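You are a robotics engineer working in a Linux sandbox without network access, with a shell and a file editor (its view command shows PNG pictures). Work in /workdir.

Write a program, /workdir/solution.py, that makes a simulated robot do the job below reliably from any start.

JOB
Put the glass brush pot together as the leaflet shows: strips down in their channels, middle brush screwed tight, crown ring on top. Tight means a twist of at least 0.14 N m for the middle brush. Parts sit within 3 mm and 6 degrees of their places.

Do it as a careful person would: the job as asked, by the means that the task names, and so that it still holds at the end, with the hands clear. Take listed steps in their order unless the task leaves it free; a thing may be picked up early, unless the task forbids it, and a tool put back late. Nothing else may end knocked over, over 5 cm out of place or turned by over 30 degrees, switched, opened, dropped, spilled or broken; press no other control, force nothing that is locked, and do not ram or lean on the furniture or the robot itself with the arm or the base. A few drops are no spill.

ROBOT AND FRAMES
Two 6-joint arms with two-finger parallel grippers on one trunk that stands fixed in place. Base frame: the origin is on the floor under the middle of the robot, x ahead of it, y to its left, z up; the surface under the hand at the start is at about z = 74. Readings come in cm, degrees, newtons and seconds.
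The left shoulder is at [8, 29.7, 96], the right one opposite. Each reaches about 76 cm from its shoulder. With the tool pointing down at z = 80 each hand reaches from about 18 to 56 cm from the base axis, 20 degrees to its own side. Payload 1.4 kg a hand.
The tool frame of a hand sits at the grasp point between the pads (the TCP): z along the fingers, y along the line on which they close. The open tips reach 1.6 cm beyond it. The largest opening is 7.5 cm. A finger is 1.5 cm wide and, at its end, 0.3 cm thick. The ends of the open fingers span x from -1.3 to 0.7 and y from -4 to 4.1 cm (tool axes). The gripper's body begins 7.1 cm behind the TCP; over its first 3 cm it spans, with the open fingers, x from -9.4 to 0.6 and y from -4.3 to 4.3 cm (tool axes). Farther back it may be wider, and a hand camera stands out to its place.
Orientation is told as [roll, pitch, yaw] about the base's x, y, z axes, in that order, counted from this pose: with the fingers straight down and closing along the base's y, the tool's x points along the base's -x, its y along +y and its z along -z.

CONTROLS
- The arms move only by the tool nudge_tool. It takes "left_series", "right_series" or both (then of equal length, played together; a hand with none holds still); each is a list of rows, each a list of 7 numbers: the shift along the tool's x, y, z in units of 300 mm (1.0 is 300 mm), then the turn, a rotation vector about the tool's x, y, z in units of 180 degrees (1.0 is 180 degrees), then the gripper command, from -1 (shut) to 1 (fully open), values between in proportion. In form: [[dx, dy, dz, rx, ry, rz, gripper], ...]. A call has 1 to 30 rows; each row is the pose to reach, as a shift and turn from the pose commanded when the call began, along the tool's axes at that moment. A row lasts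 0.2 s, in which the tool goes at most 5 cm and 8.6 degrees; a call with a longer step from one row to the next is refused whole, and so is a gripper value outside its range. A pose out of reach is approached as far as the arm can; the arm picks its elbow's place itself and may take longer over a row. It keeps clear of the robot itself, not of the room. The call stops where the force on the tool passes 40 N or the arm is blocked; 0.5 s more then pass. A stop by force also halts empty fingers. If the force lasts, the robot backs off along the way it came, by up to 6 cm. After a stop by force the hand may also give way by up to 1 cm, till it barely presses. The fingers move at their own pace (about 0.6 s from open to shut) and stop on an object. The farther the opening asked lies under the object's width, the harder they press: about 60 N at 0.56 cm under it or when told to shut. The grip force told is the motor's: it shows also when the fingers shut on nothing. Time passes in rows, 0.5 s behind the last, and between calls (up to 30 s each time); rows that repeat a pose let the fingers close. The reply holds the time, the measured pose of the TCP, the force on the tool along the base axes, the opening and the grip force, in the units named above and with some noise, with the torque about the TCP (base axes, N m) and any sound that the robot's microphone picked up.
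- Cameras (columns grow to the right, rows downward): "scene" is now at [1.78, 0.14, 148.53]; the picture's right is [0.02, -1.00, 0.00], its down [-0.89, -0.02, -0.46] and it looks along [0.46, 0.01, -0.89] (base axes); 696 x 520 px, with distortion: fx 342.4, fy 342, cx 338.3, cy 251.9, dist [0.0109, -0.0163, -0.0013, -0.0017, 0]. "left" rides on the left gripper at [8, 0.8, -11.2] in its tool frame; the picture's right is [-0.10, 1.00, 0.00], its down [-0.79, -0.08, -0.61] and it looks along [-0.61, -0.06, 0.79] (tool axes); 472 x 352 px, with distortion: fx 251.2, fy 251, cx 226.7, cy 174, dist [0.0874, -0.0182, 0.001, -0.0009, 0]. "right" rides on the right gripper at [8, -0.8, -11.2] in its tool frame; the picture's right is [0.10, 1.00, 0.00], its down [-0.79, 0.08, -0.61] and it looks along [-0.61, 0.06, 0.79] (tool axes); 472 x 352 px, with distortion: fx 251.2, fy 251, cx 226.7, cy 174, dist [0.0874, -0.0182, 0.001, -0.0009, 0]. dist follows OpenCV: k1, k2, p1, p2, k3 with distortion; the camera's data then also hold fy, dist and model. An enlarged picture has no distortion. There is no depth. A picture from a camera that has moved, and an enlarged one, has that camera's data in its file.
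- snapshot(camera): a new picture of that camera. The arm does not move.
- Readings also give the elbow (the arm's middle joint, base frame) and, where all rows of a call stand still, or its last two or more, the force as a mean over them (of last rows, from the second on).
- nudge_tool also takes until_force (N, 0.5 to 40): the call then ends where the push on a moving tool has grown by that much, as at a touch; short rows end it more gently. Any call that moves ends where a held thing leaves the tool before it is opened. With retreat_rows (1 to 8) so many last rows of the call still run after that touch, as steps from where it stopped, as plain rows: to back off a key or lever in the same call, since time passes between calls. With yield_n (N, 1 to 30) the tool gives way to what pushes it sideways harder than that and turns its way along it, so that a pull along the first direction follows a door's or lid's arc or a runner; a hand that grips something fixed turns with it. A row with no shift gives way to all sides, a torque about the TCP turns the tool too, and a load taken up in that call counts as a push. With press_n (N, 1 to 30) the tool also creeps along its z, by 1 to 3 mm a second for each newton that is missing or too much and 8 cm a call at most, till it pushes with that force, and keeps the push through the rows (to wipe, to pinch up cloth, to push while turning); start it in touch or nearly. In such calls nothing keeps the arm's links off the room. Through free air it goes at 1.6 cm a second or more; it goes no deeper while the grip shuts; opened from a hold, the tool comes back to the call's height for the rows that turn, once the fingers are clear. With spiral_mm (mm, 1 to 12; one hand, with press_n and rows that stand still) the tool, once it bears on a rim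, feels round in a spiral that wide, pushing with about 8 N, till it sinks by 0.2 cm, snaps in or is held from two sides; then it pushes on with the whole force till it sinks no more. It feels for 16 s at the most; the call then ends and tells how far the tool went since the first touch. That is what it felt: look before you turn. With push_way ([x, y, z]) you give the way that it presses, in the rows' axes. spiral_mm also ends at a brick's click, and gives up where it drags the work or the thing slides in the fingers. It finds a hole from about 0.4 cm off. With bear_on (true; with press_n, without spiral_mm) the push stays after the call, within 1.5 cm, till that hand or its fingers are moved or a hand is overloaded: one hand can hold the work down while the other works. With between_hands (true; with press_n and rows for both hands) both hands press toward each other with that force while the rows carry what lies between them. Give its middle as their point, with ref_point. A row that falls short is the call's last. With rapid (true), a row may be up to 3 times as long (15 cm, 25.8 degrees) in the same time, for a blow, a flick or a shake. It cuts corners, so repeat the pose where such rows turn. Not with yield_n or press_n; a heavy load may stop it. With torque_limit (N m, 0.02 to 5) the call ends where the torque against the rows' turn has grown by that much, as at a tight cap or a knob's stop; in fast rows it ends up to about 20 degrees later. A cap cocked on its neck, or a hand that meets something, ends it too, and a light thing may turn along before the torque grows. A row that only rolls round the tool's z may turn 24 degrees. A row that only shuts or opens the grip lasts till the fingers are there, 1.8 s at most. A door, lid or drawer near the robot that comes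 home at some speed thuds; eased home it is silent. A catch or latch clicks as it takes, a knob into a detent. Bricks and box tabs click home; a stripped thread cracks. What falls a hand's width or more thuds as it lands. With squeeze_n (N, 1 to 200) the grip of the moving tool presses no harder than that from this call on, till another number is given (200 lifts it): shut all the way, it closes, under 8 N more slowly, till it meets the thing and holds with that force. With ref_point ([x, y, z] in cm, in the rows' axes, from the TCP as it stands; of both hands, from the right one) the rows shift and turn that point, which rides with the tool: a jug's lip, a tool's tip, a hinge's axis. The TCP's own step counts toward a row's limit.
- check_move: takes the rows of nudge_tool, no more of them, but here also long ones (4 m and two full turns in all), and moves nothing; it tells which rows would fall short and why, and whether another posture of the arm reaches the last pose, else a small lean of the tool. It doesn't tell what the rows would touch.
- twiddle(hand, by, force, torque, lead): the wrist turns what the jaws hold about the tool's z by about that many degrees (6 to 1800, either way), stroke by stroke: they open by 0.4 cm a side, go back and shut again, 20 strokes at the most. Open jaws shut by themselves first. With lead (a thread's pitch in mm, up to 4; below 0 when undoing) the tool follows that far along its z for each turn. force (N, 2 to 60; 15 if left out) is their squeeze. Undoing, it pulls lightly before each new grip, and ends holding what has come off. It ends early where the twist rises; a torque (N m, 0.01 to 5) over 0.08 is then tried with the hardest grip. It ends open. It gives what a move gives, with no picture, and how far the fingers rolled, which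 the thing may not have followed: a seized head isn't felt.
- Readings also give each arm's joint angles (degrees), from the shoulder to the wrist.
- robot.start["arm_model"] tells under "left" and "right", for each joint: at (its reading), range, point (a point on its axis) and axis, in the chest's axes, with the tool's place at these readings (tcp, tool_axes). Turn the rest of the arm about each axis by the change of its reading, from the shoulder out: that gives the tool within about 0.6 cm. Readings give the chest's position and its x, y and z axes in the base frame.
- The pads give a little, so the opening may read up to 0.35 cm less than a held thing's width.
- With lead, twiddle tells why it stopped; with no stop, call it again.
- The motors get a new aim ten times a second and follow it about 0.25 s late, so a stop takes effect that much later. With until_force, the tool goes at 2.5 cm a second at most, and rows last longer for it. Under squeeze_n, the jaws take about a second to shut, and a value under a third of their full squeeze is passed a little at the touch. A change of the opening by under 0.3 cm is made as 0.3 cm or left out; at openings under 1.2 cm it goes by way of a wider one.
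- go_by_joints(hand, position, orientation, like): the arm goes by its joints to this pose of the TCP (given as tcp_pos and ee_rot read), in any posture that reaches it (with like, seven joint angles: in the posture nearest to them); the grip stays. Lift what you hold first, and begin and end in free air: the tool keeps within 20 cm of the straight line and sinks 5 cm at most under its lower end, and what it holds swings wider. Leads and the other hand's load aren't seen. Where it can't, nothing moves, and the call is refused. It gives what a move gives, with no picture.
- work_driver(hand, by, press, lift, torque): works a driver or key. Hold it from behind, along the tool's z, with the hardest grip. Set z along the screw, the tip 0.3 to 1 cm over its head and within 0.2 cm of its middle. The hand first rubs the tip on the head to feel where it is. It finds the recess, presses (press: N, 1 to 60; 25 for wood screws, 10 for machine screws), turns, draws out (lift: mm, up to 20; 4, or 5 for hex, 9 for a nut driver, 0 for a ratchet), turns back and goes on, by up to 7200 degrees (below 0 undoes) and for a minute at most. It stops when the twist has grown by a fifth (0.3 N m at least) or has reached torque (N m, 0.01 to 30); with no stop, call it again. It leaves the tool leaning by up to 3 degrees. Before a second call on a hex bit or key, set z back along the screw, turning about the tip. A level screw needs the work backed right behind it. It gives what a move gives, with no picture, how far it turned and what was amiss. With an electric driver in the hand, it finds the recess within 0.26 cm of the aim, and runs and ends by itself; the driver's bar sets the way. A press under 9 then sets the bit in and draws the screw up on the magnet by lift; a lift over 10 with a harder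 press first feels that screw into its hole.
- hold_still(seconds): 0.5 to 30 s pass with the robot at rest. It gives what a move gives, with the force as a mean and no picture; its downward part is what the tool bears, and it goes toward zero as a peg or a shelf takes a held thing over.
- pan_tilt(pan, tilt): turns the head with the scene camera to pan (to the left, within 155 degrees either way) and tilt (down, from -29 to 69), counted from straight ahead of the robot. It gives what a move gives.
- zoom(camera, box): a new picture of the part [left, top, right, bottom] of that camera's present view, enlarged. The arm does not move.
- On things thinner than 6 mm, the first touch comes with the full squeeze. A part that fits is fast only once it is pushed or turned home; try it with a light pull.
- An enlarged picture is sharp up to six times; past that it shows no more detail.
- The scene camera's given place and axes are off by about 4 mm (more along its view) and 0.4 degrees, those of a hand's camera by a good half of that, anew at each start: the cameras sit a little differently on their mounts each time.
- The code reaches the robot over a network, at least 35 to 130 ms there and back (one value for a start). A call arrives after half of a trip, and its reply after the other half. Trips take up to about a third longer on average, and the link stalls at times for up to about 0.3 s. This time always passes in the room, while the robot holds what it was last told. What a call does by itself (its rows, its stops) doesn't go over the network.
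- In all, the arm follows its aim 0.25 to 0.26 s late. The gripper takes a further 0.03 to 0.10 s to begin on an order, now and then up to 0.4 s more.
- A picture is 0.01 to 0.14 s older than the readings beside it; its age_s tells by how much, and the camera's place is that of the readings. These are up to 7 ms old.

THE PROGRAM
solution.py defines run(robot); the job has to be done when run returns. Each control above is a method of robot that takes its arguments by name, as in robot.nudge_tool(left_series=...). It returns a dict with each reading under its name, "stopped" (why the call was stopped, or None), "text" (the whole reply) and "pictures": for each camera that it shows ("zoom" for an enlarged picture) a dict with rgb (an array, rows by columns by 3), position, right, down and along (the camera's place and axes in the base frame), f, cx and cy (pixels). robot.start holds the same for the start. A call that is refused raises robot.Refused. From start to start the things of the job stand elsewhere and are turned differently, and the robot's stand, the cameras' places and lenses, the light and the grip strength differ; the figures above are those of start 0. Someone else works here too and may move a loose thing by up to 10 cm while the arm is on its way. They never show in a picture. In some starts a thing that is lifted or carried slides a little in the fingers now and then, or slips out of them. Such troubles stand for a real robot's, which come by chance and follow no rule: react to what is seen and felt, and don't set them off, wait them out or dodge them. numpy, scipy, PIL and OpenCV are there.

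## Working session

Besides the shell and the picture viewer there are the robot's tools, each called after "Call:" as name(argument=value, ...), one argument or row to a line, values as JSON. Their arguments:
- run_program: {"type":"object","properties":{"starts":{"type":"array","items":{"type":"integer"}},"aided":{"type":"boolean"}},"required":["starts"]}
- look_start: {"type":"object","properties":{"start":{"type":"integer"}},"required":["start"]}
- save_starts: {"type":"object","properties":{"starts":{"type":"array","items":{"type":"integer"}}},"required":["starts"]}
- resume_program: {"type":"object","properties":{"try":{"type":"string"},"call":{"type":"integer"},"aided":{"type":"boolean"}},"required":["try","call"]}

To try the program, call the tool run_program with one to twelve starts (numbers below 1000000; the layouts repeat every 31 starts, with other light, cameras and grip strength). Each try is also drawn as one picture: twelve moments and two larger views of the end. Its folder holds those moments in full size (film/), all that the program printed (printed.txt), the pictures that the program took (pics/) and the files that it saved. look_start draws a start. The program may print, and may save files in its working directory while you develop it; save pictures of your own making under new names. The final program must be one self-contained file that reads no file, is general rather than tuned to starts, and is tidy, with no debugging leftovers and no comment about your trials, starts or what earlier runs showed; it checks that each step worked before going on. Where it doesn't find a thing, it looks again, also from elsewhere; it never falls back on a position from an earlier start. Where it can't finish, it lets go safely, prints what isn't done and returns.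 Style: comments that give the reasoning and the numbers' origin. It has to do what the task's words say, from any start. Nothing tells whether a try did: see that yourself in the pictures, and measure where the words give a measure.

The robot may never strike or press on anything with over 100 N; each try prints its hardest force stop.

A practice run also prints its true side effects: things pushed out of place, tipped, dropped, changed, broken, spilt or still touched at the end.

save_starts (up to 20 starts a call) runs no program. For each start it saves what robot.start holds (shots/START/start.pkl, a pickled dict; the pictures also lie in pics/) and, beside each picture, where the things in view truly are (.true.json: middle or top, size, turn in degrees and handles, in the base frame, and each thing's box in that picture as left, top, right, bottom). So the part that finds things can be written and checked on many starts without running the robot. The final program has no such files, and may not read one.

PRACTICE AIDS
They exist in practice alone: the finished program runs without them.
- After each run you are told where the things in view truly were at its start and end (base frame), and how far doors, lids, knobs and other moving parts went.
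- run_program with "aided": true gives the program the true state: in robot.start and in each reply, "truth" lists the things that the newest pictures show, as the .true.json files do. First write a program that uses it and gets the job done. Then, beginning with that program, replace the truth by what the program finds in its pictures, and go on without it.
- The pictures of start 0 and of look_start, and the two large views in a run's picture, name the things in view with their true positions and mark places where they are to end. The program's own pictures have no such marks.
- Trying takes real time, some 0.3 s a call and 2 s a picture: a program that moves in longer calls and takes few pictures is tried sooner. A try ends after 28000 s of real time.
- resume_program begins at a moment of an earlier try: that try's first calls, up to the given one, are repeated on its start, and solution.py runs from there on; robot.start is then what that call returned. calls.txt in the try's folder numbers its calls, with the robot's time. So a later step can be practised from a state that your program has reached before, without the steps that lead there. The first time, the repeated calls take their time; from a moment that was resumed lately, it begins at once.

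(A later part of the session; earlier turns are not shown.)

```bash
cd /workdir && cat src/f_survey.py
```

```text
# ---------------------------------------------------------------- calibrating and finding things

def area(near, far, right, left, top=TABLE + 4):
    return Block((near, right, TABLE), (far, left, top))


# All that the arms can reach of the table, and its two halves, which overlap by a strip's length.
TABLE_AREA, LEFT_AREA, RIGHT_AREA = area(15, 100, -68, 64), area(15, 80, -14, 64), area(15, 76, -68, 2)
# Until all things are known, the arms stay above the tallest of them, the brush on its peg.
UNEXPLORED = area(15, 100, -75, 70, top=TABLE + 14)


def largest_patch(mask):
    count, labels, stats, _ = cv2.connectedComponentsWithStats(cv2.morphologyEx(np.uint8(mask), cv2.MORPH_OPEN, np.ones((3, 3))))
    if count < 2:
        return np.zeros((0, 2))
    return np.argwhere(labels == 1 + stats[1:, cv2.CC_STAT_AREA].argmax())[:, ::-1]


def turn_onto(direction, target, point):
    """The least turn about a point that takes one direction onto another."""
    turn = Rotation.align_vectors([target], [direction])[0].as_matrix()
    return frame(turn, point - turn @ point)


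class Surveyor:
    """Fills the bench with what the cameras find."""

    def __init__(self, rig):
        self.rig, self.bench = rig, rig.bench
        self.overviews = {}  # the head's last picture of each half of the table

    def settle_in(self):
        """Find the pot and the furniture, and calibrate the head's camera and both arms on the pot."""
        rig = self.rig
        rig.park(blocks=[PLATE, MAST, UNEXPLORED])
        for pan, tilt in ((0, 58), (15, 50), (-15, 64)):
            rig.robot.pan_tilt(pan=pan, tilt=tilt)
            rig.head = camera_pose(rig.robot.snapshot(camera="scene")["pictures"]["scene"])
            if self.find_pot():
                break
        else:
            raise Setback("the pot isn't to be seen")
        self.find_furniture()
        for arm in rig.arms:
            self.calibrate(arm)

    def find_pot(self):
        rig = self.rig
        wide = rig.picture(None, TABLE_AREA.corners(), 0)
        patch = largest_patch(wide.map(tealness) > 0.5)
        if len(patch) < 500:
            return False
        x, y, _ = wide.at_height(patch.mean(0), Pot.RIM + Pot.FLOOR / 2)
        rough = shift(x, y, Pot.RIM)
        close = rig.picture(None, placed(rough, POT.rim), 2.0)
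        found = max((fit(POT, [close], rough @ spin(Z, turn), spread((1, 1, 0.5), (0.6, 0.6, 8)), 1.0)
                     for turn in range(0, 60, 12)), key=lambda found: found.share)
        if found.share < 0.75:
            return False
        # The pot stands level at a known height, and that corrects the camera's given pose.
        correction = turn_onto(found.pose[:3, 2], UP, close.eye)
        correction[Z, 3] += Pot.RIM - (correction @ found.pose)[Z, 3]
        rig.head = correction @ rig.head
        self.bench.pot = Thing(POT, correction @ found.pose)
        return True

    def find_furniture(self):
        bench = self.bench
        wide = self.rig.picture(None, TABLE_AREA.corners(), 0)
        x, y, _ = bench.pot.pose[:3, 3]
        behind = shadow(wide, [area(x + 10, x + 45, y - 30, y + 30, TABLE + 20).corners()])
        poses = Evidence(LEAFLET, [wide], [bench.covered(wide)]).hunt(behind, TABLE, 1000, 12)
        bench.furniture += [Thing(LEAFLET, pose) for pose in poses[:1]]
        for tray, side in ((STRIP_TRAY, area(22, 75, y + 10, 55)), (RING_TRAY, area(22, 75, -62, y - 10))):
            picture = self.rig.picture(None, side.corners(), 3)
            unknown = bench.covered(picture) | (picture.map(redness) > 0.5)
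            for pose in Evidence(tray, [picture], [unknown]).hunt(shadow(picture, [side.corners()]), TABLE, 1500, 20)[:1]:
                bench.furniture.append(Thing(tray, fit(tray, [picture], pose, spread((1, 1, 0.02), (0.05, 0.05, 3)), 0.8).pose))
        cloth = largest_patch((wide.map(blueness) > 0.5) & shadow(wide, [TABLE_AREA.corners()]))
        if len(cloth) > 500:
            # A heap: low at its hem, and about 9 cm high from 5 cm farther in.
            low, high = np.percentile(wide.at_height(cloth, TABLE + 1.5)[:, :2], (1.5, 98.5), axis=0)
            bench.cloth = [area(low[X] + inset, high[X] - inset, low[Y] + inset, high[Y] - inset, TABLE + height)
                           for inset, height in ((1, 2), (3, 5), (6, 9))]

    def calibrate(self, arm):
        """Look at the pot from five postures, each unlike the earlier ones."""
        rig, pot = self.rig, self.bench.pot
        blocks = self.bench.blocks() + [UNEXPLORED]
        visited = []
        while len(arm.sightings) < 5:
            if len(visited) == 10:
                raise Setback(f"the {arm.name} camera doesn't make out the pot")
            postures, _, shares = rig.viewpoints(arm, placed(pot.pose, POT.rim), (24, 40), (38, 80))
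            # The first looks are the most uncertain: they keep farther off and take in more.
            early = len(arm.sightings) < 2
            scores = 100 * shares - length(postures - arm.joints) / 3
            if visited:
                scores += length((postures[:, None] - np.array(visited)) * (1, 1, 1, 1, 1, 0.6)).min(1)
            rig.go_to_best(arm, postures, scores, 5.0 if early else 3.5, blocks)
            visited.append(arm.joints)
            picture = rig.picture(arm, pot.corners, 5.0) if early else rig.picture(arm, placed(pot.pose, POT.rim), 2.5)
            self.sight_pot(arm, picture)
        rig.travel(arm, arm.parked, blocks=blocks)

    def sight_pot(self, arm, picture):
        """Fit the pot in a hand camera's picture. That calibrates the arm, and tells the camera's true pose."""
        pot, known = self.bench.pot.pose, len(arm.sightings)
        expected = pot
        if known < 2:
            patch = largest_patch(picture.map(tealness) > 0.5)
            outline = np.argwhere(shadow(picture, [self.bench.pot.corners]))[:, ::-1]
            if len(patch) < 500 or len(outline) < 500:
                return None
            expected = turn_onto(*unit(picture.rays([outline.mean(0), patch.mean(0)])), picture.eye) @ pot
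        cm, degrees = (1.0, 3.0) if known < 3 else (0.5, 1.5) if known < 5 else (0.25, 0.7)
        found = search(POT, [picture], expected, spread(cm, degrees), 1.2 * cm, 25, 0.8)
        if found.share < 0.65 or found.counts[0] < 100:
            return None
        if not known or abs(arm.sightings[-1][0] - picture.joints).max() > 1:
            arm.calibrate(picture, pot, found.pose, found.covariance)
        return pot @ inverse(found.pose) @ picture.pose

    def known(self, part):
        return [thing for thing in self.bench.loose if thing.part is part]

    def update(self, part, count):
        """See to it that the bench knows where this many loose parts of the kind lie, or as many as are seen."""
        for side in (LEFT_AREA, RIGHT_AREA)[::1 if part is STRIP else -1]:
            for _ in range(2):
                self.rig.park()
                wide = self.rig.picture(None, side.corners(), 0)
                self.forget(wide, side)
                anything = self.gather(part, count, None, wide, side)
                if len(self.known(part)) >= count:
                    return
                if not anything:
                    break
        if not self.known(part):
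            self.scout(part)

    def forget(self, wide, side):
        """Drop the things at which the picture has changed by more than a square cm."""
        before, self.overviews[side] = self.overviews.get(side), wide
        if before is None:
            return
        plain = ~(wide.hidden() | before.hidden())
        for thing in list(self.bench.loose):
            colour = thing.part.skins[0].colour
            changed = (abs(wide.map(colour) - before.map(colour)) > 0.6) & plain
            inside = shadow(wide, [block.corners() for block in thing.blocks])
            if (changed & inside).sum() > max(1, 0.02 * thing.part.skins[0].area) * wide.scale(thing.pose[:3, 3]) ** 2:
                self.bench.loose.remove(thing)

    def scout(self, part):
        """The plate, the pot and the cloth hide some of the table from the head: go over it with the hands' cameras."""
        rig = self.rig
        x, y, _ = self.bench.pot.pose[:3, 3]
        spots = [(26, 28), (x + 12, y + 8), (26, 0), (62, 36), (40, 52), (x + 10, y - 16), (26, -28), (50, -46)]
        for x, y in sorted(spots, key=lambda spot: (spot[1] < -5) == (part is STRIP)):
            arm, patch = rig.left if y > -5 else rig.right, area(x - 14, x + 14, y - 16, y + 16)
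            rig.travel(rig.other(arm), rig.other(arm).parked)
            postures, eyes, shares = rig.viewpoints(arm, patch.corners(), (32, 48), (40, 90))
            rig.go_to_best(arm, postures, 40 * shares - length(eyes[:, :2] - (x, y)), 2.0, self.bench.blocks() + [UNEXPLORED])
            self.gather(part, 1, arm, rig.picture(arm, patch.corners(), 6), TABLE_AREA)
            if self.known(part):
                return

    def gather(self, part, count, camera, wide, side):
        """Examine all that looks like the part in a wide picture; tell whether there was anything."""
        where, covered = shadow(wide, [side.corners()]), self.bench.covered(wide)
        suspects = []
        while len(self.known(part)) + len(suspects) < count:
            evidence = Evidence(part, [wide], [covered])
            poses = evidence.hunt(where, part.floor)
            if not poses or evidence.likeness(poses[0][None])[0] < part.faint:
                break
            rough = Thing(part, poses[0])
            covered = covered | shadow(wide, [block.corners() for block in rough.blocks], 1)
            suspects.append((rough, self.rig.picture(camera, rough.corners, 3.0)))
        for rough, first in suspects:
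            self.examine(rough, first)
        return bool(suspects)

    def examine(self, rough, first):
        """One picture leaves depth and slant open, and a strip's ends look alike: look from other sides too."""
        rig, bench, part = self.rig, self.bench, rough.part
        middle = placed(rough.pose, [part.middle])[0]
        arm = rig.left if middle[Y] > -3 else rig.right
        points = placed(rough.pose, np.vstack([part.balls[::3, :3], part.corners[::4]]))
        pictures, best = [first], None
        for _ in range(2):
            postures, eyes, shares = rig.viewpoints(arm, points, (28, 42), (35, 85))
            earlier = unit(np.array([picture.eye for picture in pictures]) - middle)
            apart = np.degrees(np.arccos(np.minimum(unit(eyes - middle) @ earlier.T, 1))).min(1)
            sights = np.linspace(middle, eyes, 12, axis=1)[:, 1:]
            open_view = room(bench.blocks(), np.concatenate([sights, np.zeros_like(sights[..., :1])], -1))
            scores = (60 * shares - abs(apart - 45) / 2 + 6 * np.minimum(open_view, 1.5) - length(eyes - middle) / 2
                      - abs(postures - arm.joints) @ REACH_PER_DEGREE / 15)
            rig.go_to_best(arm, postures, scores, 2.0, bench.blocks() + [UNEXPLORED])
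            pictures.append(rig.picture(arm, rough.corners, 4.0))
            found = self.locate(rough, pictures)
            if found and (best is None or found.share > best.share):
                best = found
            if best and best.share > 0.8 * part.clear:
                break
        if best:
            # The hand's camera knows best where things lie for that hand; nothing lies below the table.
            pose = best.seen[1]
            pose = shift(z=max(TABLE - placed(pose, part.corners)[:, Z].min(), 0)) @ pose
            bench.loose.append(Thing(part, pose, doubt=ramp(best.share / part.clear, 0.8, 0.3)))

    def locate(self, rough, pictures):
        part = rough.part
        evidence = Evidence(part, pictures, [self.bench.covered(picture) for picture in pictures])
        poses = evidence.hunt(shadow(pictures[0], [rough.corners]), part.floor)
        found = evidence.judge(poses, spread(0.5, (5, 5, 15)), 0.3) if poses else None
        return found if found and found.likeness > part.faint and found.share > 0.3 * part.clear else None

    def recognise(self, part, pictures, expected, covariance, without=None, slack=0.01):
        """Find a part again near where it is expected."""
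        others = [block.corners() for thing in self.bench.loose + self.bench.seated
                  if thing.part is part and thing is not without for block in thing.blocks]
        evidence = Evidence(part, pictures, [picture.hidden() | shadow(picture, others) for picture in pictures])
        poses = [expected] + evidence.around(expected, covariance)[:3]
        return evidence.judge(poses, covariance, slack, expected)

    def watch(self, arm, seat):
        """Take the other hand's camera to where it sees, from the side, how the arm's part meets the pot."""
        rig, part, watcher = self.rig, arm.part, self.rig.other(arm)
        entry = placed(shift(z=part.entry) @ seat, [part.lead])[0]
        marks = np.vstack([placed(arm.tool @ arm.grasp, part.balls[::4, :3]), placed(self.bench.pot.pose, POT.rim[::2]),
                           np.tile(entry, (3, 1))])
        postures, eyes, shares = rig.viewpoints(watcher, marks, (22, 36), part.watched_from)
        holder, sights = arm.balls(arm.joints), unit(eyes - entry)
        scores = np.array([-40 * blocked(eye, marks, holder).mean() for eye in eyes]) + 60 * shares
        # Across the head's line of sight; for a strip above all along its blade, where the slot is narrow.
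        scores += 10 * length(np.cross(sights, unit(rig.head[:3, 3] - entry))) - length(eyes - entry) / 3
        if part is STRIP:
            scores -= 25 * (sights @ seat[:3, X]) ** 2
            for thing in self.bench.seated:
                scores -= 4 * np.maximum(2.5 - length(np.cross(placed(thing.pose, [(0, 0, 12.2)]) - entry, sights)), 0)
        # The holder's arm needs room on its way down too.
        lowered = arm.balls(arm.solve(shift(z=-part.entry / 2) @ arm.tool @ shift(z=-STANDOFF / 2)))
        scores -= 20 * np.maximum(5 - ball_gap(watcher.balls(postures), lowered), 0)
        rig.go_to_best(watcher, postures, scores, 2.5, self.bench.blocks())

    def at_pot(self, watcher, points):
        """Pictures of some points and the pot, by the head and the watcher, whose true pose the pot tells."""
        points = np.vstack([points, placed(self.bench.pot.pose, POT.rim)])
        pictures = [self.rig.picture(camera, points, 1.5) for camera in (watcher, None)]
        true = self.sight_pot(watcher, pictures[0])
        if true is None:
            raise Setback(f"the {watcher.name} camera doesn't make out the pot")
        pictures[0].pose = true
        return pictures

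    def see_held(self, arm):
        """Where the arm's part truly is over the pot. What that differs from the readings is put down to the grasp."""
        expected = arm.tool @ arm.grasp
        pictures = self.at_pot(self.rig.other(arm), placed(expected, arm.part.corners))
        found = self.recognise(arm.part, pictures, expected, carried(spread(0.4, (2.5, 6, 2.5)), inverse(arm.grasp)))
        if found.share < 0.5 * arm.part.clear:
            raise Setback(f"the {arm.part.name} isn't where the hand should hold it")
        arm.grasp = inverse(arm.tool) @ found.pose
        return found.pose
```

```bash
cd /workdir && cat src/g_plan.py src/h_job.py
```

```text
# ---------------------------------------------------------------- choosing grips

STANDOFF = 6.0  # a hand comes to a grip, and leaves it, this far along its fingers
LIFT = 7.0      # takes a part over the holders, and the brush off its peg
HOVER = 2.0     # above its entry a part is first looked at


class Hold:
    """An arm's grip on a part, and how wide its fingers open for it."""

    def __init__(self, arm, pose, width, opening):
        self.arm, self.pose, self.width, self.opening = arm, pose, width, opening


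class Planner:
    """Rates grips by the room that they leave. Scores are points, and -inf where a grip can't be had."""

    def __init__(self, rig):
        self.rig, self.bench = rig, rig.bench
        self.mishaps = []  # tool poses at which something went wrong
        self.places_known = {}

    def gaps(self, arm, tools, openings, blocks):
        """The arm's least gap at each pose; beyond the fingers it has to keep 0.6 cm more."""
        balls = arm.balls(arm.solve(tools), np.broadcast_to(openings, tools.shape[:-2]))
        balls[..., 3] += 0.6 * (balls[..., 3] > 1)
        return np.minimum(room(blocks, balls), own_gap(balls) + 1.2)

    def ease(self, arm, tools):
        """Up to three points for joints far from their ends all along a way (the second axis)."""
        least = joint_room(arm.solve(tools)).min(1)
        return np.where(least > 3, np.minimum(least, 15) / 5, -np.inf)

    def dread(self, tools):
        """Points off for being near an earlier mishap."""
        points = np.zeros(tools.shape[:-2])
        for mishap in self.mishaps:
            cm, degrees = distance(mishap, tools)
            points += 3 * np.exp(-(cm / 3) ** 2 - (degrees / 35) ** 2)
        return points

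    def picks(self, arm, thing):
        """For each of the part's grips, the score of picking the thing up, and the best way to do so."""
        part, blocks = thing.part, self.bench.blocks(without=thing)
        poses = (part.turns[:, None] @ part.grips.poses).reshape(-1, 4, 4)
        tools, widths = thing.pose @ poses, np.tile(part.grips.widths, len(part.turns))
        way = tools[:, None] @ shift(z=-np.array([0, 1.5, 3.5, STANDOFF]))
        scores = self.ease(arm, np.concatenate([way, shift(z=LIFT) @ tools[:, None]], 1))
        scores[room([], placed_balls(tools, hand_balls(widths))) < 0] = -np.inf
        # The fingers open as wide as there is room for, by up to 1.2 cm a side, with 0.4 to spare.
        spare, live = np.zeros(len(tools)), np.flatnonzero(scores > -np.inf)
        for side in (0.2, 0.6, 1.1, 1.6):
            gaps = self.gaps(arm, way[live], widths[live, None] + 2 * side, blocks).min(1, initial=9)
            if side == 0.2:
                scores[live] += 5 * np.minimum(gaps, 0.35)
            live = live[gaps > 0]
            spare[live] = side
        scores = np.where(spare > 0.2, scores + 2.5 * spare - self.dread(tools) - 6 * thing.doubt, -np.inf)
        # What lies under something else had better wait.
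        above = [block for other in self.bench.loose if other is not thing for block in other.blocks]
        if room(above, placed_balls(shift(z=np.array([1.5, 3.0])) @ thing.pose, part.balls)).min() < -0.2:
            scores -= 4
        count = len(part.grips.poses)
        best = scores.reshape(-1, count).argmax(0) * count + np.arange(count)
        holds = [Hold(arm, poses[k], widths[k], widths[k] + 2 * max(spare[k] - 0.4, 0.4)) for k in best]
        return scores[best] - part.grips.costs, holds

    def places(self, arm, part, seats, poses, widths):
        """For seats (rows) and grips (columns), the score of putting the part in, and the height to let go at."""
        heights = np.unique(np.minimum([0.0, 0.7, 1.5, 2.5, 4.0, 6.0], part.drop))
        blocks = self.bench.blocks(loose=False) + [tube(-1.6, 1.6, Pot.FLOOR, 4.2).at(self.bench.pot.pose)] * (part is RING)
        tools = (seats[:, None] @ poses).reshape(-1, 4, 4)
        widths = np.tile(widths, len(seats))
        way = shift(z=np.linspace(part.drop, part.entry + HOVER + 0.5, 3)) @ tools[:, None]
        scores, release = np.full((2, len(tools)), -np.inf)
        ease = self.ease(arm, way)
        live = np.flatnonzero(ease > -np.inf)
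        live = live[self.gaps(arm, way[live], widths[live, None], blocks).min(1, initial=9) > 0.2]
        for height in heights[::-1]:
            out = shift(z=height) @ tools[live, None] @ shift(z=-np.array([0, 2.0, STANDOFF]))
            points = np.minimum(ease[live], self.ease(arm, out))
            live, out, points = (values[points > -np.inf] for values in (live, out, points))
            free = self.gaps(arm, out, widths[live, None] + 1.2, blocks).min(1, initial=9) > 0.15
            live = live[free]
            scores[live], release[live] = points[free] - 0.5 * height, height
        # It helps if the head sees the entry past the hand.
        for index in np.flatnonzero(scores > -np.inf) if part is STRIP else ():
            entry = placed(seats[index // len(poses)], [(0, 0, part.entry), (0, 0, part.entry + 3)])
            scores[index] -= blocked(self.rig.head[:3, 3], entry, arm.balls(arm.solve(way[index, -1]), 2.0)).mean()
        return scores.reshape(len(seats), -1), release.reshape(len(seats), -1)

    def all_places(self, arm, part):
        """places for all seats and grips of a part; the pot doesn't move, so they are worked out once."""
        seats, grips = self.bench.pot.pose @ part.seats, part.grips
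        if (arm, part) not in self.places_known:
            self.places_known[arm, part] = self.places(arm, part, seats, grips.poses, grips.widths)[0]
        return self.places_known[arm, part] - self.dread(seats[:, None] @ grips.poses)

    def choose(self, part, free):
        """Which loose part to take next, how, and for which of the free seats."""
        things, grips = [thing for thing in self.bench.loose if thing.part is part], part.grips
        options = {}
        for arm in self.rig.arms:
            onward = self.all_places(arm, part)[free]
            if part is STRIP:
                # Passing it to the other hand costs four points, and passing it back again as many more.
                others = self.all_places(self.rig.other(arm), part)[free] - grips.costs
                passed = np.where(grips.partners, others[:, None], -np.inf).max(2)
                onward = np.maximum(np.maximum(onward, passed - 4), -9)
            for row, thing in enumerate(things):
                scores, holds = self.picks(arm, thing)
                for column, totals in enumerate(scores + onward):
                    if totals.max() > options.get((row, column), (-np.inf,))[0]:
                        options[row, column] = totals.max(), holds[totals.argmax()]
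        if not options:
            raise Setback(f"no {part.name} is within reach")
        # Seats are dealt out so that the sum is best, and then the surest pair goes first.
        table = np.full((len(things), len(free)), -50.0)
        for pair, (score, _) in options.items():
            table[pair] = score
        row, column = max(zip(*linear_sum_assignment(table, maximize=True)), key=lambda pair: table[pair])
        return things[row], options[row, column][1], free[column]

    def seat_for(self, arm, free, wanted):
        """The seat that the arm can put its part in as it holds it, and the height to let go at; or None."""
        seats = self.bench.pot.pose @ arm.part.seats[free]
        scores, release = self.places(arm, arm.part, seats, inverse(arm.grasp)[None], np.array([arm.gap]))
        scores = scores[:, 0] - self.dread(seats @ inverse(arm.grasp)) + 2 * (np.array(free) == wanted)
        best = scores.argmax()
        return (free[best], release[best, 0]) if scores[best] > (-2 if arm.part is STRIP else -np.inf) else None

    def meeting(self, giver, free, wanted):
        """Where the giver is to hold its part, and how the other hand takes it there."""
        part, taker, grips = giver.part, self.rig.other(giver), giver.part.grips
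        scores = (self.all_places(taker, part)[free] + 2 * (np.array(free) == wanted)[:, None]).max(0)
        # A grip that fits no seat is still of use: the first hand can then take the part back another way.
        scores = np.maximum(scores, -12) - grips.costs
        out = shift(z=-np.array([0, 2.0, STANDOFF]))
        given = placed_balls(inverse(giver.grasp) @ out, hand_balls(np.full(3, giver.gap + 2.0)))
        coming = placed_balls(grips.poses[:, None] @ out, hand_balls(np.tile(grips.widths[:, None] + 2.4, 3)))
        for balls in (given, coming):
            balls[..., 3] += 0.5 * (balls[..., 3] > 1)
        gaps = np.array([min(ball_gap(given[0], balls).min(), ball_gap(given, balls[0]).min()) for balls in coming])
        scores = np.where(gaps > 0.5, scores + np.minimum(gaps, 2.5), -np.inf)
        # The hands meet above the table, so that nothing falls far, and not above the pot.
        random, blocks = self.rig.random, self.bench.blocks()
        middles = random.uniform((32, -12, TABLE + 10), (56, 32, TABLE + 26), (12000, 3))
        middles = middles[length((middles - self.bench.pot.pose[:3, 3])[:, :2]) > 14]
        poses = frame(Rotation.random(len(middles), random).as_matrix(), middles) @ shift(*-part.middle)
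        giving = self.ease(giver, (poses @ inverse(giver.grasp))[:, None] @ out[::2])
        poses, giving = poses[giving > 0], giving[giving > 0]
        for grip in [grip for grip in np.argsort(-scores)[:60] if scores[grip] > -np.inf]:
            tools = poses @ grips.poses[grip]
            points = giving + self.ease(taker, tools[:, None] @ out[::2]) - self.dread(tools) - poses[:, 2, 3] / 15
            for best in [best for best in np.argsort(-points)[:40] if points[best] > -np.inf]:
                arms = [arm.balls(arm.solve(tool @ out[::2]), 4.0)
                        for arm, tool in ((giver, poses[best] @ inverse(giver.grasp)), (taker, tools[best]))]
                apart = min(ball_gap(a[:, None, :11], b).min() for a, b in (arms, arms[::-1]))
                clear = min(room(blocks, np.vstack(arms)).min(), room(blocks, placed_balls(poses[best], part.balls)))
                if min(apart, clear, own_gap(np.vstack(arms)).min() + 2) > 2.5:
                    return poses[best], Hold(taker, grips.poses[grip], grips.widths[grip], grips.widths[grip] + 2.4)
        raise Setback("the hands find no way to meet")


# ---------------------------------------------------------------- the job

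class Job:
    """The steps of the leaflet, each checked before the next."""

    def __init__(self, robot):
        self.bench = Bench()
        self.rig = Rig(robot, self.bench)
        self.surveyor, self.planner = Surveyor(self.rig), Planner(self.rig)

    def take(self, hold, thing):
        """Close a hand on a thing, which lies on the table or is in the other hand."""
        rig, arm, part = self.rig, hold.arm, thing.part
        arm.opening = hold.opening
        rig.travel(arm, arm.solve(thing.pose @ hold.pose @ shift(z=-STANDOFF)))
        self.attempt = thing.pose @ hold.pose
        # A last look from close by takes out the arm's errors, and shows whether the thing is still there.
        pictures = [rig.picture(arm, thing.corners, 2.0)]
        giver = rig.other(arm)
        covariance = carried(spread(0.35, 3), shift(*part.middle))
        if giver.part:
            pictures.append(rig.picture(None, thing.corners, 2.0))
            covariance = carried(spread(0.5, (3, 8, 3)), inverse(giver.grasp))
        found = self.surveyor.recognise(part, pictures, thing.pose, covariance, thing, slack=0.3)
        if found.share < 0.45 * part.clear or (not giver.part and part.apart(found.pose, thing.pose) > 1.8):
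            raise Setback(f"the {part.name} isn't where it was")
        tool = found.pose @ hold.pose
        rig.reach(arm, tool @ shift(z=-2.5), 0.25)
        rig.reach(arm, tool, 0.15, pace=1.0)
        rig.grip(arm, 0)
        if not -0.5 < arm.gap - hold.width < 0.3:
            raise Setback(f"the fingers closed to {arm.gap:.1f} cm, which isn't the {part.name}'s width")
        arm.part, arm.grasp = part, inverse(hold.pose)

    def let_go(self, arm, by=1.2):
        """Open the fingers a little and draw them back."""
        arm.part = None
        self.rig.grip(arm, arm.gap + by + 0.2)
        self.rig.line(arm, arm.tool @ shift(z=-STANDOFF))

    def pick_up(self, part, free):
        thing, hold, seat = self.planner.choose(part, free)
        rig, arm = self.rig, hold.arm
        rig.travel(rig.other(arm), rig.other(arm).parked)
        try:
            self.take(hold, thing)
        finally:
            self.bench.loose.remove(thing)
        if rig.line(arm, shift(z=LIFT) @ arm.tool):
            raise Setback(f"the {part.name} didn't come along")
        return arm, seat

    def pass_on(self, giver, free, wanted):
        rig = self.rig
        pose, hold = self.planner.meeting(giver, free, wanted)
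        rig.travel(giver, giver.solve(pose @ inverse(giver.grasp)))
        self.take(hold, Thing(giver.part, giver.tool @ giver.grasp))
        self.let_go(giver, 2.0)
        rig.travel(giver, giver.parked)
        return hold.arm

    def line_up(self, arm, seat):
        """Bring the part to just above its entry, and on the seat's axis."""
        rig, part = self.rig, arm.part
        rig.travel(arm, arm.solve(shift(z=part.entry + HOVER) @ seat @ inverse(arm.grasp)))
        self.surveyor.watch(arm, seat)
        goal = shift(z=part.entry + 0.4) @ seat
        for _ in range(8):
            miss = to_twist(inverse(goal) @ self.surveyor.see_held(arm))
            say("miss", miss[:3], np.degrees(miss[3:]))
            if (abs(miss) < (0.07, 0.15, 0.25, 0.025, 0.025, 0.04)).all():
                return
            rig.reach(arm, goal @ inverse(arm.grasp), 0.05, pace=0.7)
        raise Setback(f"the {part.name} doesn't come to rest over its place")

    def put_strip(self, arm, seat, release):
        rig = self.rig
        self.line_up(arm, seat)
        rig.line(arm, shift(z=STRIP.entry - 1.6) @ seat @ inverse(arm.grasp), pace=0.4)
        miss = to_twist(inverse(seat) @ self.surveyor.see_held(arm))
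        say("entered", miss[:3], np.degrees(miss[3:]), arm.force)
        if miss[Z] > STRIP.entry - 0.8 or abs(miss[X]) > 0.25:
            rig.line(arm, shift(z=STRIP.entry + HOVER) @ seat @ inverse(arm.grasp))
            raise Setback("the strip missed its slot")
        rig.line(arm, shift(z=release) @ seat @ inverse(arm.grasp), pace=1.0)
        say("lowered", to_twist(inverse(seat) @ arm.tool @ arm.grasp)[:3], release, arm.force)
        self.let_go(arm)
        self.surveyor.at_pot(rig.other(arm), placed(seat, STRIP.corners))
        self.bench.seated.append(Thing(STRIP, seat))

    def fit_strips(self):
        free, wanted = list(range(6)), None
        for _ in range(14):
            if not free:
                return
            try:
                arm = next((arm for arm in self.rig.arms if arm.part), None)
                if arm is None:
                    self.surveyor.update(STRIP, len(free))
                    arm, wanted = self.pick_up(STRIP, free)
                for _ in range(3):
                    choice = self.planner.seat_for(arm, free, wanted)
                    if choice:
                        break
                    arm = self.pass_on(arm, free, wanted)
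                self.put_strip(arm, self.bench.pot.pose @ STRIP.seats[choice[0]], choice[1])
                free.remove(choice[0])
            except Setback as why:
                say("SETBACK", why)
                for arm in self.rig.arms:
                    if arm.part and arm.gap < 0.5:
                        arm.part = None
                    if not arm.part and arm.opening == 0:
                        self.let_go(arm)
```

```bash
cd /workdir && cat dev/wrap.py dev/e6.py dev/lib.py dev/fake.py dev/ed.py dev/plot.py; ls runs; ls runs/013_start13; ls shots | head -30
```

```text
# ---- development wrapper
import pickle, time as _time, traceback
np.set_printoptions(precision=2,suppress=True,linewidth=200)
_LOG=[];_T0=_time.time();_C0=_time.process_time();_STATE={'calls':0,'truth':None,'t':0,'pics':0}
def say(*a):
    line=f'[{_STATE["calls"]} t{_STATE["t"]:.0f} r{_time.time()-_T0:.0f} c{_time.process_time()-_C0:.0f}] '+' '.join(f'{x:.2f}' if isinstance(x,(float,np.floating)) else str(x) for x in a)
    open('trace.txt','a').write(line+'\n')
def _pack(p): return dict(rgb=p.raw,f=p.focal,cx=p.centre[0],cy=p.centre[1],pose=p.pose.copy(),balance=p.balance,blockers=p.blockers,joints=p.joints,play=p.play,n=p.n)
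_pinit=Picture.__init__
def _init(self,data,pose,balance,blockers):
    _pinit(self,data,pose,balance,blockers);self.raw=cv2.imencode('.jpg',np.asarray(data['rgb']),[cv2.IMWRITE_JPEG_QUALITY,98,cv2.IMWRITE_JPEG_SAMPLING_FACTOR,cv2.IMWRITE_JPEG_SAMPLING_FACTOR_444])[1];self.balance=balance;self.n=_STATE['calls']
Picture.__init__=_init
def keep(kind,**kw):
    with open('log.pkl','ab') as f: pickle.dump(dict(kind=kind,n=_STATE['calls'],truth=_STATE['truth'],**kw),f)
class _Proxy:
    def __init__(s,r): s._r=r;s.start=r.start;s.Refused=r.Refused
    def __getattr__(s,name):
        f=getattr(s._r,name)
        def g(**kw):
            r=f(**kw);_STATE['calls']+=1;_STATE['t']=r.get('t',_STATE['t'])
            if r.get('truth'): _STATE['truth']=r['truth']
            extra=[l for l in r['text'].split('\n') if l.strip() and l.split(':')[0] not in r and 'allow a turn' not in l and 'pics/' not in l and not l.startswith(('chest','head pan'))]
            if name not in('zoom','snapshot') and (r.get('stopped') or extra): say('   !',name,r.get('stopped'),' | '.join(extra)[:300])
            _STATE['last']=r
            return r
        return g
def _things(ts): return [(_name(t.part),t.pose.copy()) for t in ts]
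def _name(p): return [k for k in('POT','STRIP','BRUSH','RING','LEAFLET','STRIP_TRAY','RING_TRAY') if globals()[k] is p][0]
def _bench(b): return dict(pot=b.pot.pose,furniture=_things(b.furniture),cloth=[(c.low,c.high) for c in b.cloth],loose=_things(b.loose),seated=_things(b.seated))
def _state(rig): return dict(bench=_bench(rig.bench),head=rig.head,arms=[dict(errors=a.errors,joints=a.joints,aim=a.aim,gap=a.gap,opening=a.opening,grasp=a.grasp,part=a.part and _name(a.part),mount=a.mount,play=a.play) for a in rig.arms])
def _hook(cls,name):
    def deco(f):
        old=getattr(cls,name)
        setattr(cls,name,lambda self,*a,**k:f(old,self,*a,**k))
    return deco
def _tw(a,b):
    t=to_twist(inverse(a)@b);return f'{t[:3]} {np.degrees(t[3:]).round(1)}'
def _gname(p,w): return 'w%.1f z%.1f lean%.0f'%(w,placed(p,[(0,0,.9)])[0,2],np.degrees(np.arccos(-p[2,2])))
@_hook(Arm,'calibrate')
def _(old,self,picture,pot,seen,cov):
    old(self,picture,pot,seen,cov)
    keep('cal',arm=self.name,sighting=self.sightings[-1],pot=pot)
    if len(self.sightings)>4: say('cal',self.name,len(self.sightings),'before',_tw(pot,seen),'after',_tw(pot,self.camera(picture.joints,picture.play)@inverse(picture.pose)@seen))
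@_hook(Surveyor,'locate')
def _(old,self,rough,pictures):
    f=old(self,rough,pictures)
    keep('locate',part=_name(rough.part),rough=rough.pose,pictures=[_pack(p) for p in pictures],bench=_bench(self.bench),pose=f and f.pose,seen=f and f.seen)
    say('located',_name(rough.part),*([None] if f is None else (placed(f.pose,[rough.part.middle])[0],'z',f.pose[:3,2],'x',f.pose[:3,0],'share',f.share,'like',f.likeness)))
    return f
@_hook(Surveyor,'recognise')
def _(old,self,part,pictures,expected,covariance,*a,**k):
    f=old(self,part,pictures,expected,covariance,*a,**k)
    keep('recognise',part=_name(part),expected=expected,covariance=covariance,pictures=[_pack(p) for p in pictures],pose=f.pose,seen=f.seen,**_state(self.rig))
    say('  recog',_name(part),_tw(expected,f.pose),'share',f.share,f.counts,'like',f.likeness,'sd',np.sqrt(np.diag(f.covariance))[:3])
    return f
@_hook(Surveyor,'at_pot')
def _(old,self,*a):
    P=old(self,*a);keep('at_pot',pictures=[_pack(p) for p in P],**_state(self.rig));return P
@_hook(Rig,'send')
def _(old,self,arm,path,**k):
    aim,q=arm.aim.copy(),arm.joints.copy();s=old(self,arm,path,**k)
    keep('send',arm=arm.name,aim0=aim,q0=q,path=np.array(path),q=arm.joints.copy(),force=arm.force,torque=arm.torque,gap=arm.gap,opening=arm.opening,stopped=s,options=k,held=bool(arm.part),t=_STATE['t'])
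    return s
@_hook(Rig,'reach')
def _(old,self,arm,tool,*a,**k):
    n=_STATE['calls']
    try: return old(self,arm,tool,*a,**k)
    finally: say('  reach',arm.name,_STATE['calls']-n,'calls, off',(arm.tool-tool)[:3,3],distance(arm.tool,tool)[1],'F',arm.force)
@_hook(Job,'take')
def _(old,self,hold,thing):
    say('TAKE',hold.arm.name,_name(thing.part),placed(thing.pose,[thing.part.middle])[0],_gname(hold.pose,hold.width),'open',hold.opening,'q',hold.arm.solve(thing.pose@hold.pose).round())
    keep('take',hold=hold.pose,pose=thing.pose,**_state(self.rig))
    old(self,hold,thing);say('  gap',hold.arm.gap)
@_hook(Job,'line_up')
def _(old,self,arm,seat):
    say('LINE UP',arm.name,seat[:3,3],'q',arm.solve(shift(z=arm.part.entry)@seat@inverse(arm.grasp)).round());return old(self,arm,seat)
@_hook(Planner,'choose')
def _(old,self,part,free):
    keep('choose',part=_name(part),free=list(free),mishaps=list(self.mishaps),**_state(self.rig));return old(self,part,free)
def run(robot):
    job=Job(_Proxy(robot))
    try:
        job.surveyor.settle_in()
        job.surveyor.update(BRUSH,1);job.surveyor.update(RING,1)
        job.fit_strips();job.rig.park()
    except Exception: say(traceback.format_exc())
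    say('done')
import glob
for f in sorted(glob.glob('/workdir/src/[a-z]_*.py')): exec(compile(open(f).read(),f,'exec'))
from dev.tools import survey, show, load, pics
import pickle,time,sys
np.set_printoptions(precision=2,suppress=True,linewidth=160)
def draw(pic,items,scale=2,im=None):
    if im is None: im=cv2.resize(np.clip(pic.rgb,0,255).astype(np.uint8),None,fx=scale,fy=scale,interpolation=cv2.INTER_CUBIC)
    for model,pose in items:
        for c,p,o in model.outline(placed(inverse(pose),[pic.eye])[0]):
            for u in (pic.project(placed(pose,p))+.5)*scale-.5: cv2.circle(im,tuple(np.round(np.clip(u,-1e4,1e4)*16).astype(int)),14,(255,255,0) if model is not BRUSH else (0,255,0),-1,cv2.LINE_AA,4)
        if model is STRIP:
            p,o=STRIP.tufts.outline(placed(inverse(pose),[pic.eye])[0])
            for u in (pic.project(placed(pose,p))+.5)*scale-.5: cv2.circle(im,tuple(np.round(np.clip(u,-1e4,1e4)*16).astype(int)),12,(0,255,255),-1,cv2.LINE_AA,4)
        for b in getattr(model,'fittings',[]):
            for u in (pic.project(placed(pose,b.corners()))+.5)*scale-.5: cv2.circle(im,tuple(np.round(u*16).astype(int)),24,(0,255,0),-1,cv2.LINE_AA,4)
    return im
def log(path):
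    out=[]
    with open(f'/workdir/runs/{path}/log.pkl','rb') as f:
        while True:
            try: out.append(pickle.load(f))
            except EOFError: return out
def unpack(d):
    d=dict(d);d['rgb']=cv2.imdecode(d['rgb'],-1);p=Picture(d,d['pose'],d['balance'],d['blockers']);p.joints,p.play=d['joints'],d['play'];return p
def unbench(d):
    b=Bench();th=lambda l:[Thing(globals()[n],p) for n,p in l]
    b.pot=Thing(POT,d['pot']);b.furniture=th(d['furniture']);b.cloth=[Block(*c) for c in d['cloth']];b.loose=th(d['loose']);b.seated=th(d['seated']);return b
"""Offline stand-in: ideal kinematics, vision stubbed. usage: fake.py run..."""
import os,sys,glob,pickle
os.makedirs('/tmp/fake',exist_ok=True)
for f in sorted(glob.glob('/workdir/src/[a-z]_*.py'))+['/workdir/dev/wrap.py']: exec(compile(open(f).read(),f,'exec'))
os.chdir('/tmp/fake')
def say(*a): 
    if VERBOSE or str(a[0]).startswith(('SETB','Trace','RES')): print(f'[{_STATE["calls"]} t{_STATE["t"]:.0f} c{_time.process_time()-_C0:.0f}]',*a)
def keep(*a,**k): pass
VERBOSE='-v' in sys.argv
class Fake:
    class Refused(Exception): pass
    def __init__(s):
        s.start=pickle.load(open('/workdir/shots/0/start.pkl','rb'));s.t=0;s.width={'left':0,'right':0}
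        s.pose={n:frame(Rotation.from_euler('xyz',s.start[n+'_ee_rot'],degrees=True).as_matrix(),s.start[n+'_tcp_pos'])@TOOL_DOWN for n in('left','right')};s.gap={'left':7.5,'right':7.5}
    def reply(s):
        r=dict(t=s.t,stopped=None,text='',pictures={})
        for n,p in s.pose.items():
            r.update({n+'_tcp_pos':p[:3,3],n+'_ee_rot':Rotation.from_matrix((p@TOOL_DOWN)[:3,:3]).as_euler('xyz',degrees=True),n+'_contact_force':[0,0,0],n+'_wrist_torque':[0,0,0],n+'_finger_gap':s.gap[n]})
        return r
    def nudge_tool(s,**k):
        for n in('left','right'):
            rows=k.get(n+'_series')
            if rows:
                rows=np.array(rows);assert len(rows)<=30 and np.isfinite(rows).all()
                P=s.pose[n]@from_twist(np.c_[rows[:,:3]*30,rows[:,3:6]*np.pi]);Q=np.concatenate([s.pose[n][None],P])
                cm,dg=distance(Q[:-1],Q[1:]);m=3 if k.get('rapid') else 1
                assert cm.max()<=5*m and dg.max()<=8.6*m,(cm,dg)
                s.pose[n]=P[-1];s.gap[n]=max(3.75*(rows[-1,6]+1),s.width[n]);s.t+=.2*len(rows)+.6
        return s.reply()
    def hold_still(s,**k): return s.reply()
    def zoom(s,camera,box):
        return dict(text='',pictures={'zoom':dict(rgb=np.zeros((20,20,3),np.uint8),f=100,cx=10,cy=10)})
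class _F:
    def __init__(s,p): s.pose=p;s.seen=[p,p];s.share=1;s.likeness=30;s.count=100;s.counts=[50,50];s.covariance=np.eye(6)*1e-4;s.merit=40
Surveyor.recognise=lambda self,part,pictures,expected,*a,**k:_F(expected)
Surveyor.sight_pot=lambda self,arm,picture:picture.pose
Surveyor.update=lambda self,part,count:self.rig.park()
@_hook(Job,'take')
def _(old,self,hold,thing): self.rig.robot._r.width[hold.arm.name]=hold.width;return old(self,hold,thing)
def logs(path):
    out=[]
    with open(f'/workdir/runs/{path}/log.pkl','rb') as f:
        while True:
            try: out.append(pickle.load(f))
            except EOFError: return out
def mkjob(r):
    L=logs(r);e=[e for e in L if e['kind'] in('end','choose')][0];d=e['bench'];job=Job(_Proxy(Fake()));b=job.bench;th=lambda l:[Thing(globals()[n],p) for n,p in l]
    b.pot=Thing(POT,d['pot']);b.furniture=th(d['furniture']);b.cloth=[Block(*c) for c in d['cloth']];b.loose=th(d['loose']);job.rig.head=e['head']
    if r[:3]<='012':
        for t in [b.pot]+b.loose: t.pose=shift(z=.25)@t.pose
    for t in b.loose: t.pose=shift(z=max(0,TABLE-t.corners[:,2].min()))@t.pose
    job.rig.park(blocks=[PLATE,MAST,UNEXPLORED]);return job
if __name__=='__main__':
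  for r in [a for a in sys.argv[1:] if a[0]!='-']:
    job=mkjob(r)
    try: job.fit_strips()
    except Exception: say(traceback.format_exc())
    say('RESULT',r,len(job.bench.seated))
def sub(path,a,b):
    path=path if '/' in path else [f for f in __import__('glob').glob('/workdir/src/*.py') if f.split('/')[-1].startswith(path)][0]
    s=open(path).read(); assert s.count(a)==1,(path,s.count(a),a); open(path,'w').write(s.replace(a,b))
def cut(path,a,b,new):
    path=path if '/' in path else [f for f in __import__('glob').glob('/workdir/src/*.py') if f.split('/')[-1].startswith(path)][0]
    s=open(path).read(); assert s.count(a)==1,(path,s.count(a),a); i=s.index(a); j=len(s) if b is None else s.index(b,i+1); open(path,'w').write(s[:i]+new+s[j:])
import numpy as np,cv2
def scatter(sets,title='',size=(320,240),xr=None,yr=None):
    im=np.full((size[1],size[0],3),255,np.uint8);A=np.vstack([np.c_[x,y] for x,y,c in sets]);
    xr=xr or (A[:,0].min(),A[:,0].max()+1e-9);yr=yr or (A[:,1].min(),A[:,1].max()+1e-9)
    f=lambda x,y:(int(30+(x-xr[0])/(xr[1]-xr[0])*(size[0]-40)),int(size[1]-15-(y-yr[0])/(yr[1]-yr[0])*(size[1]-35)))
    def ticks(r):
        s=10**np.floor(np.log10((r[1]-r[0])/3));s*=[k for k in(1,2,5,10) if (r[1]-r[0])/(s*k)<8][0];return np.arange(np.ceil(r[0]/s),r[1]/s)*s
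    for t in ticks(xr): cv2.line(im,f(t,yr[0]),f(t,yr[1]),(210,)*3 if abs(t)>1e-9 else (120,)*3);cv2.putText(im,f'{t:.3g}',(f(t,0)[0]-8,size[1]-3),0,.33,(0,0,0))
    for t in ticks(yr): cv2.line(im,f(xr[0],t),f(xr[1],t),(210,)*3 if abs(t)>1e-9 else (120,)*3);cv2.putText(im,f'{t:.3g}',(0,f(0,t)[1]+3),0,.33,(0,0,0))
    for x,y,c in sets:
        for a,b in zip(x,y): cv2.circle(im,f(a,b),2,c,-1)
    cv2.putText(im,title,(30,13),0,.45,(0,0,0));return im
002_start1
004_start0
005_start0
006_start0
007_start0
007_start3
008_start0
009_start0
009_start1
009_start10
009_start2
009_start3
009_start4
009_start5
009_start6
009_start7
009_start8
009_start9
010_start11
010_start12
010_start13
010_start14
010_start15
010_start16
010_start17
010_start18
010_start19
010_start20
011_start0
012_start13
012_start14
012_start17
012_start2
012_start3
012_start4
013_start0
013_start13
013_start14
013_start3
calls.txt
film
film.png
log.pkl
pics
printed.txt
solution.py
trace.txt
0
1
10
11
12
13
14
15
16
17
18
19
2
20
3
4
5
6
7
8
9
```

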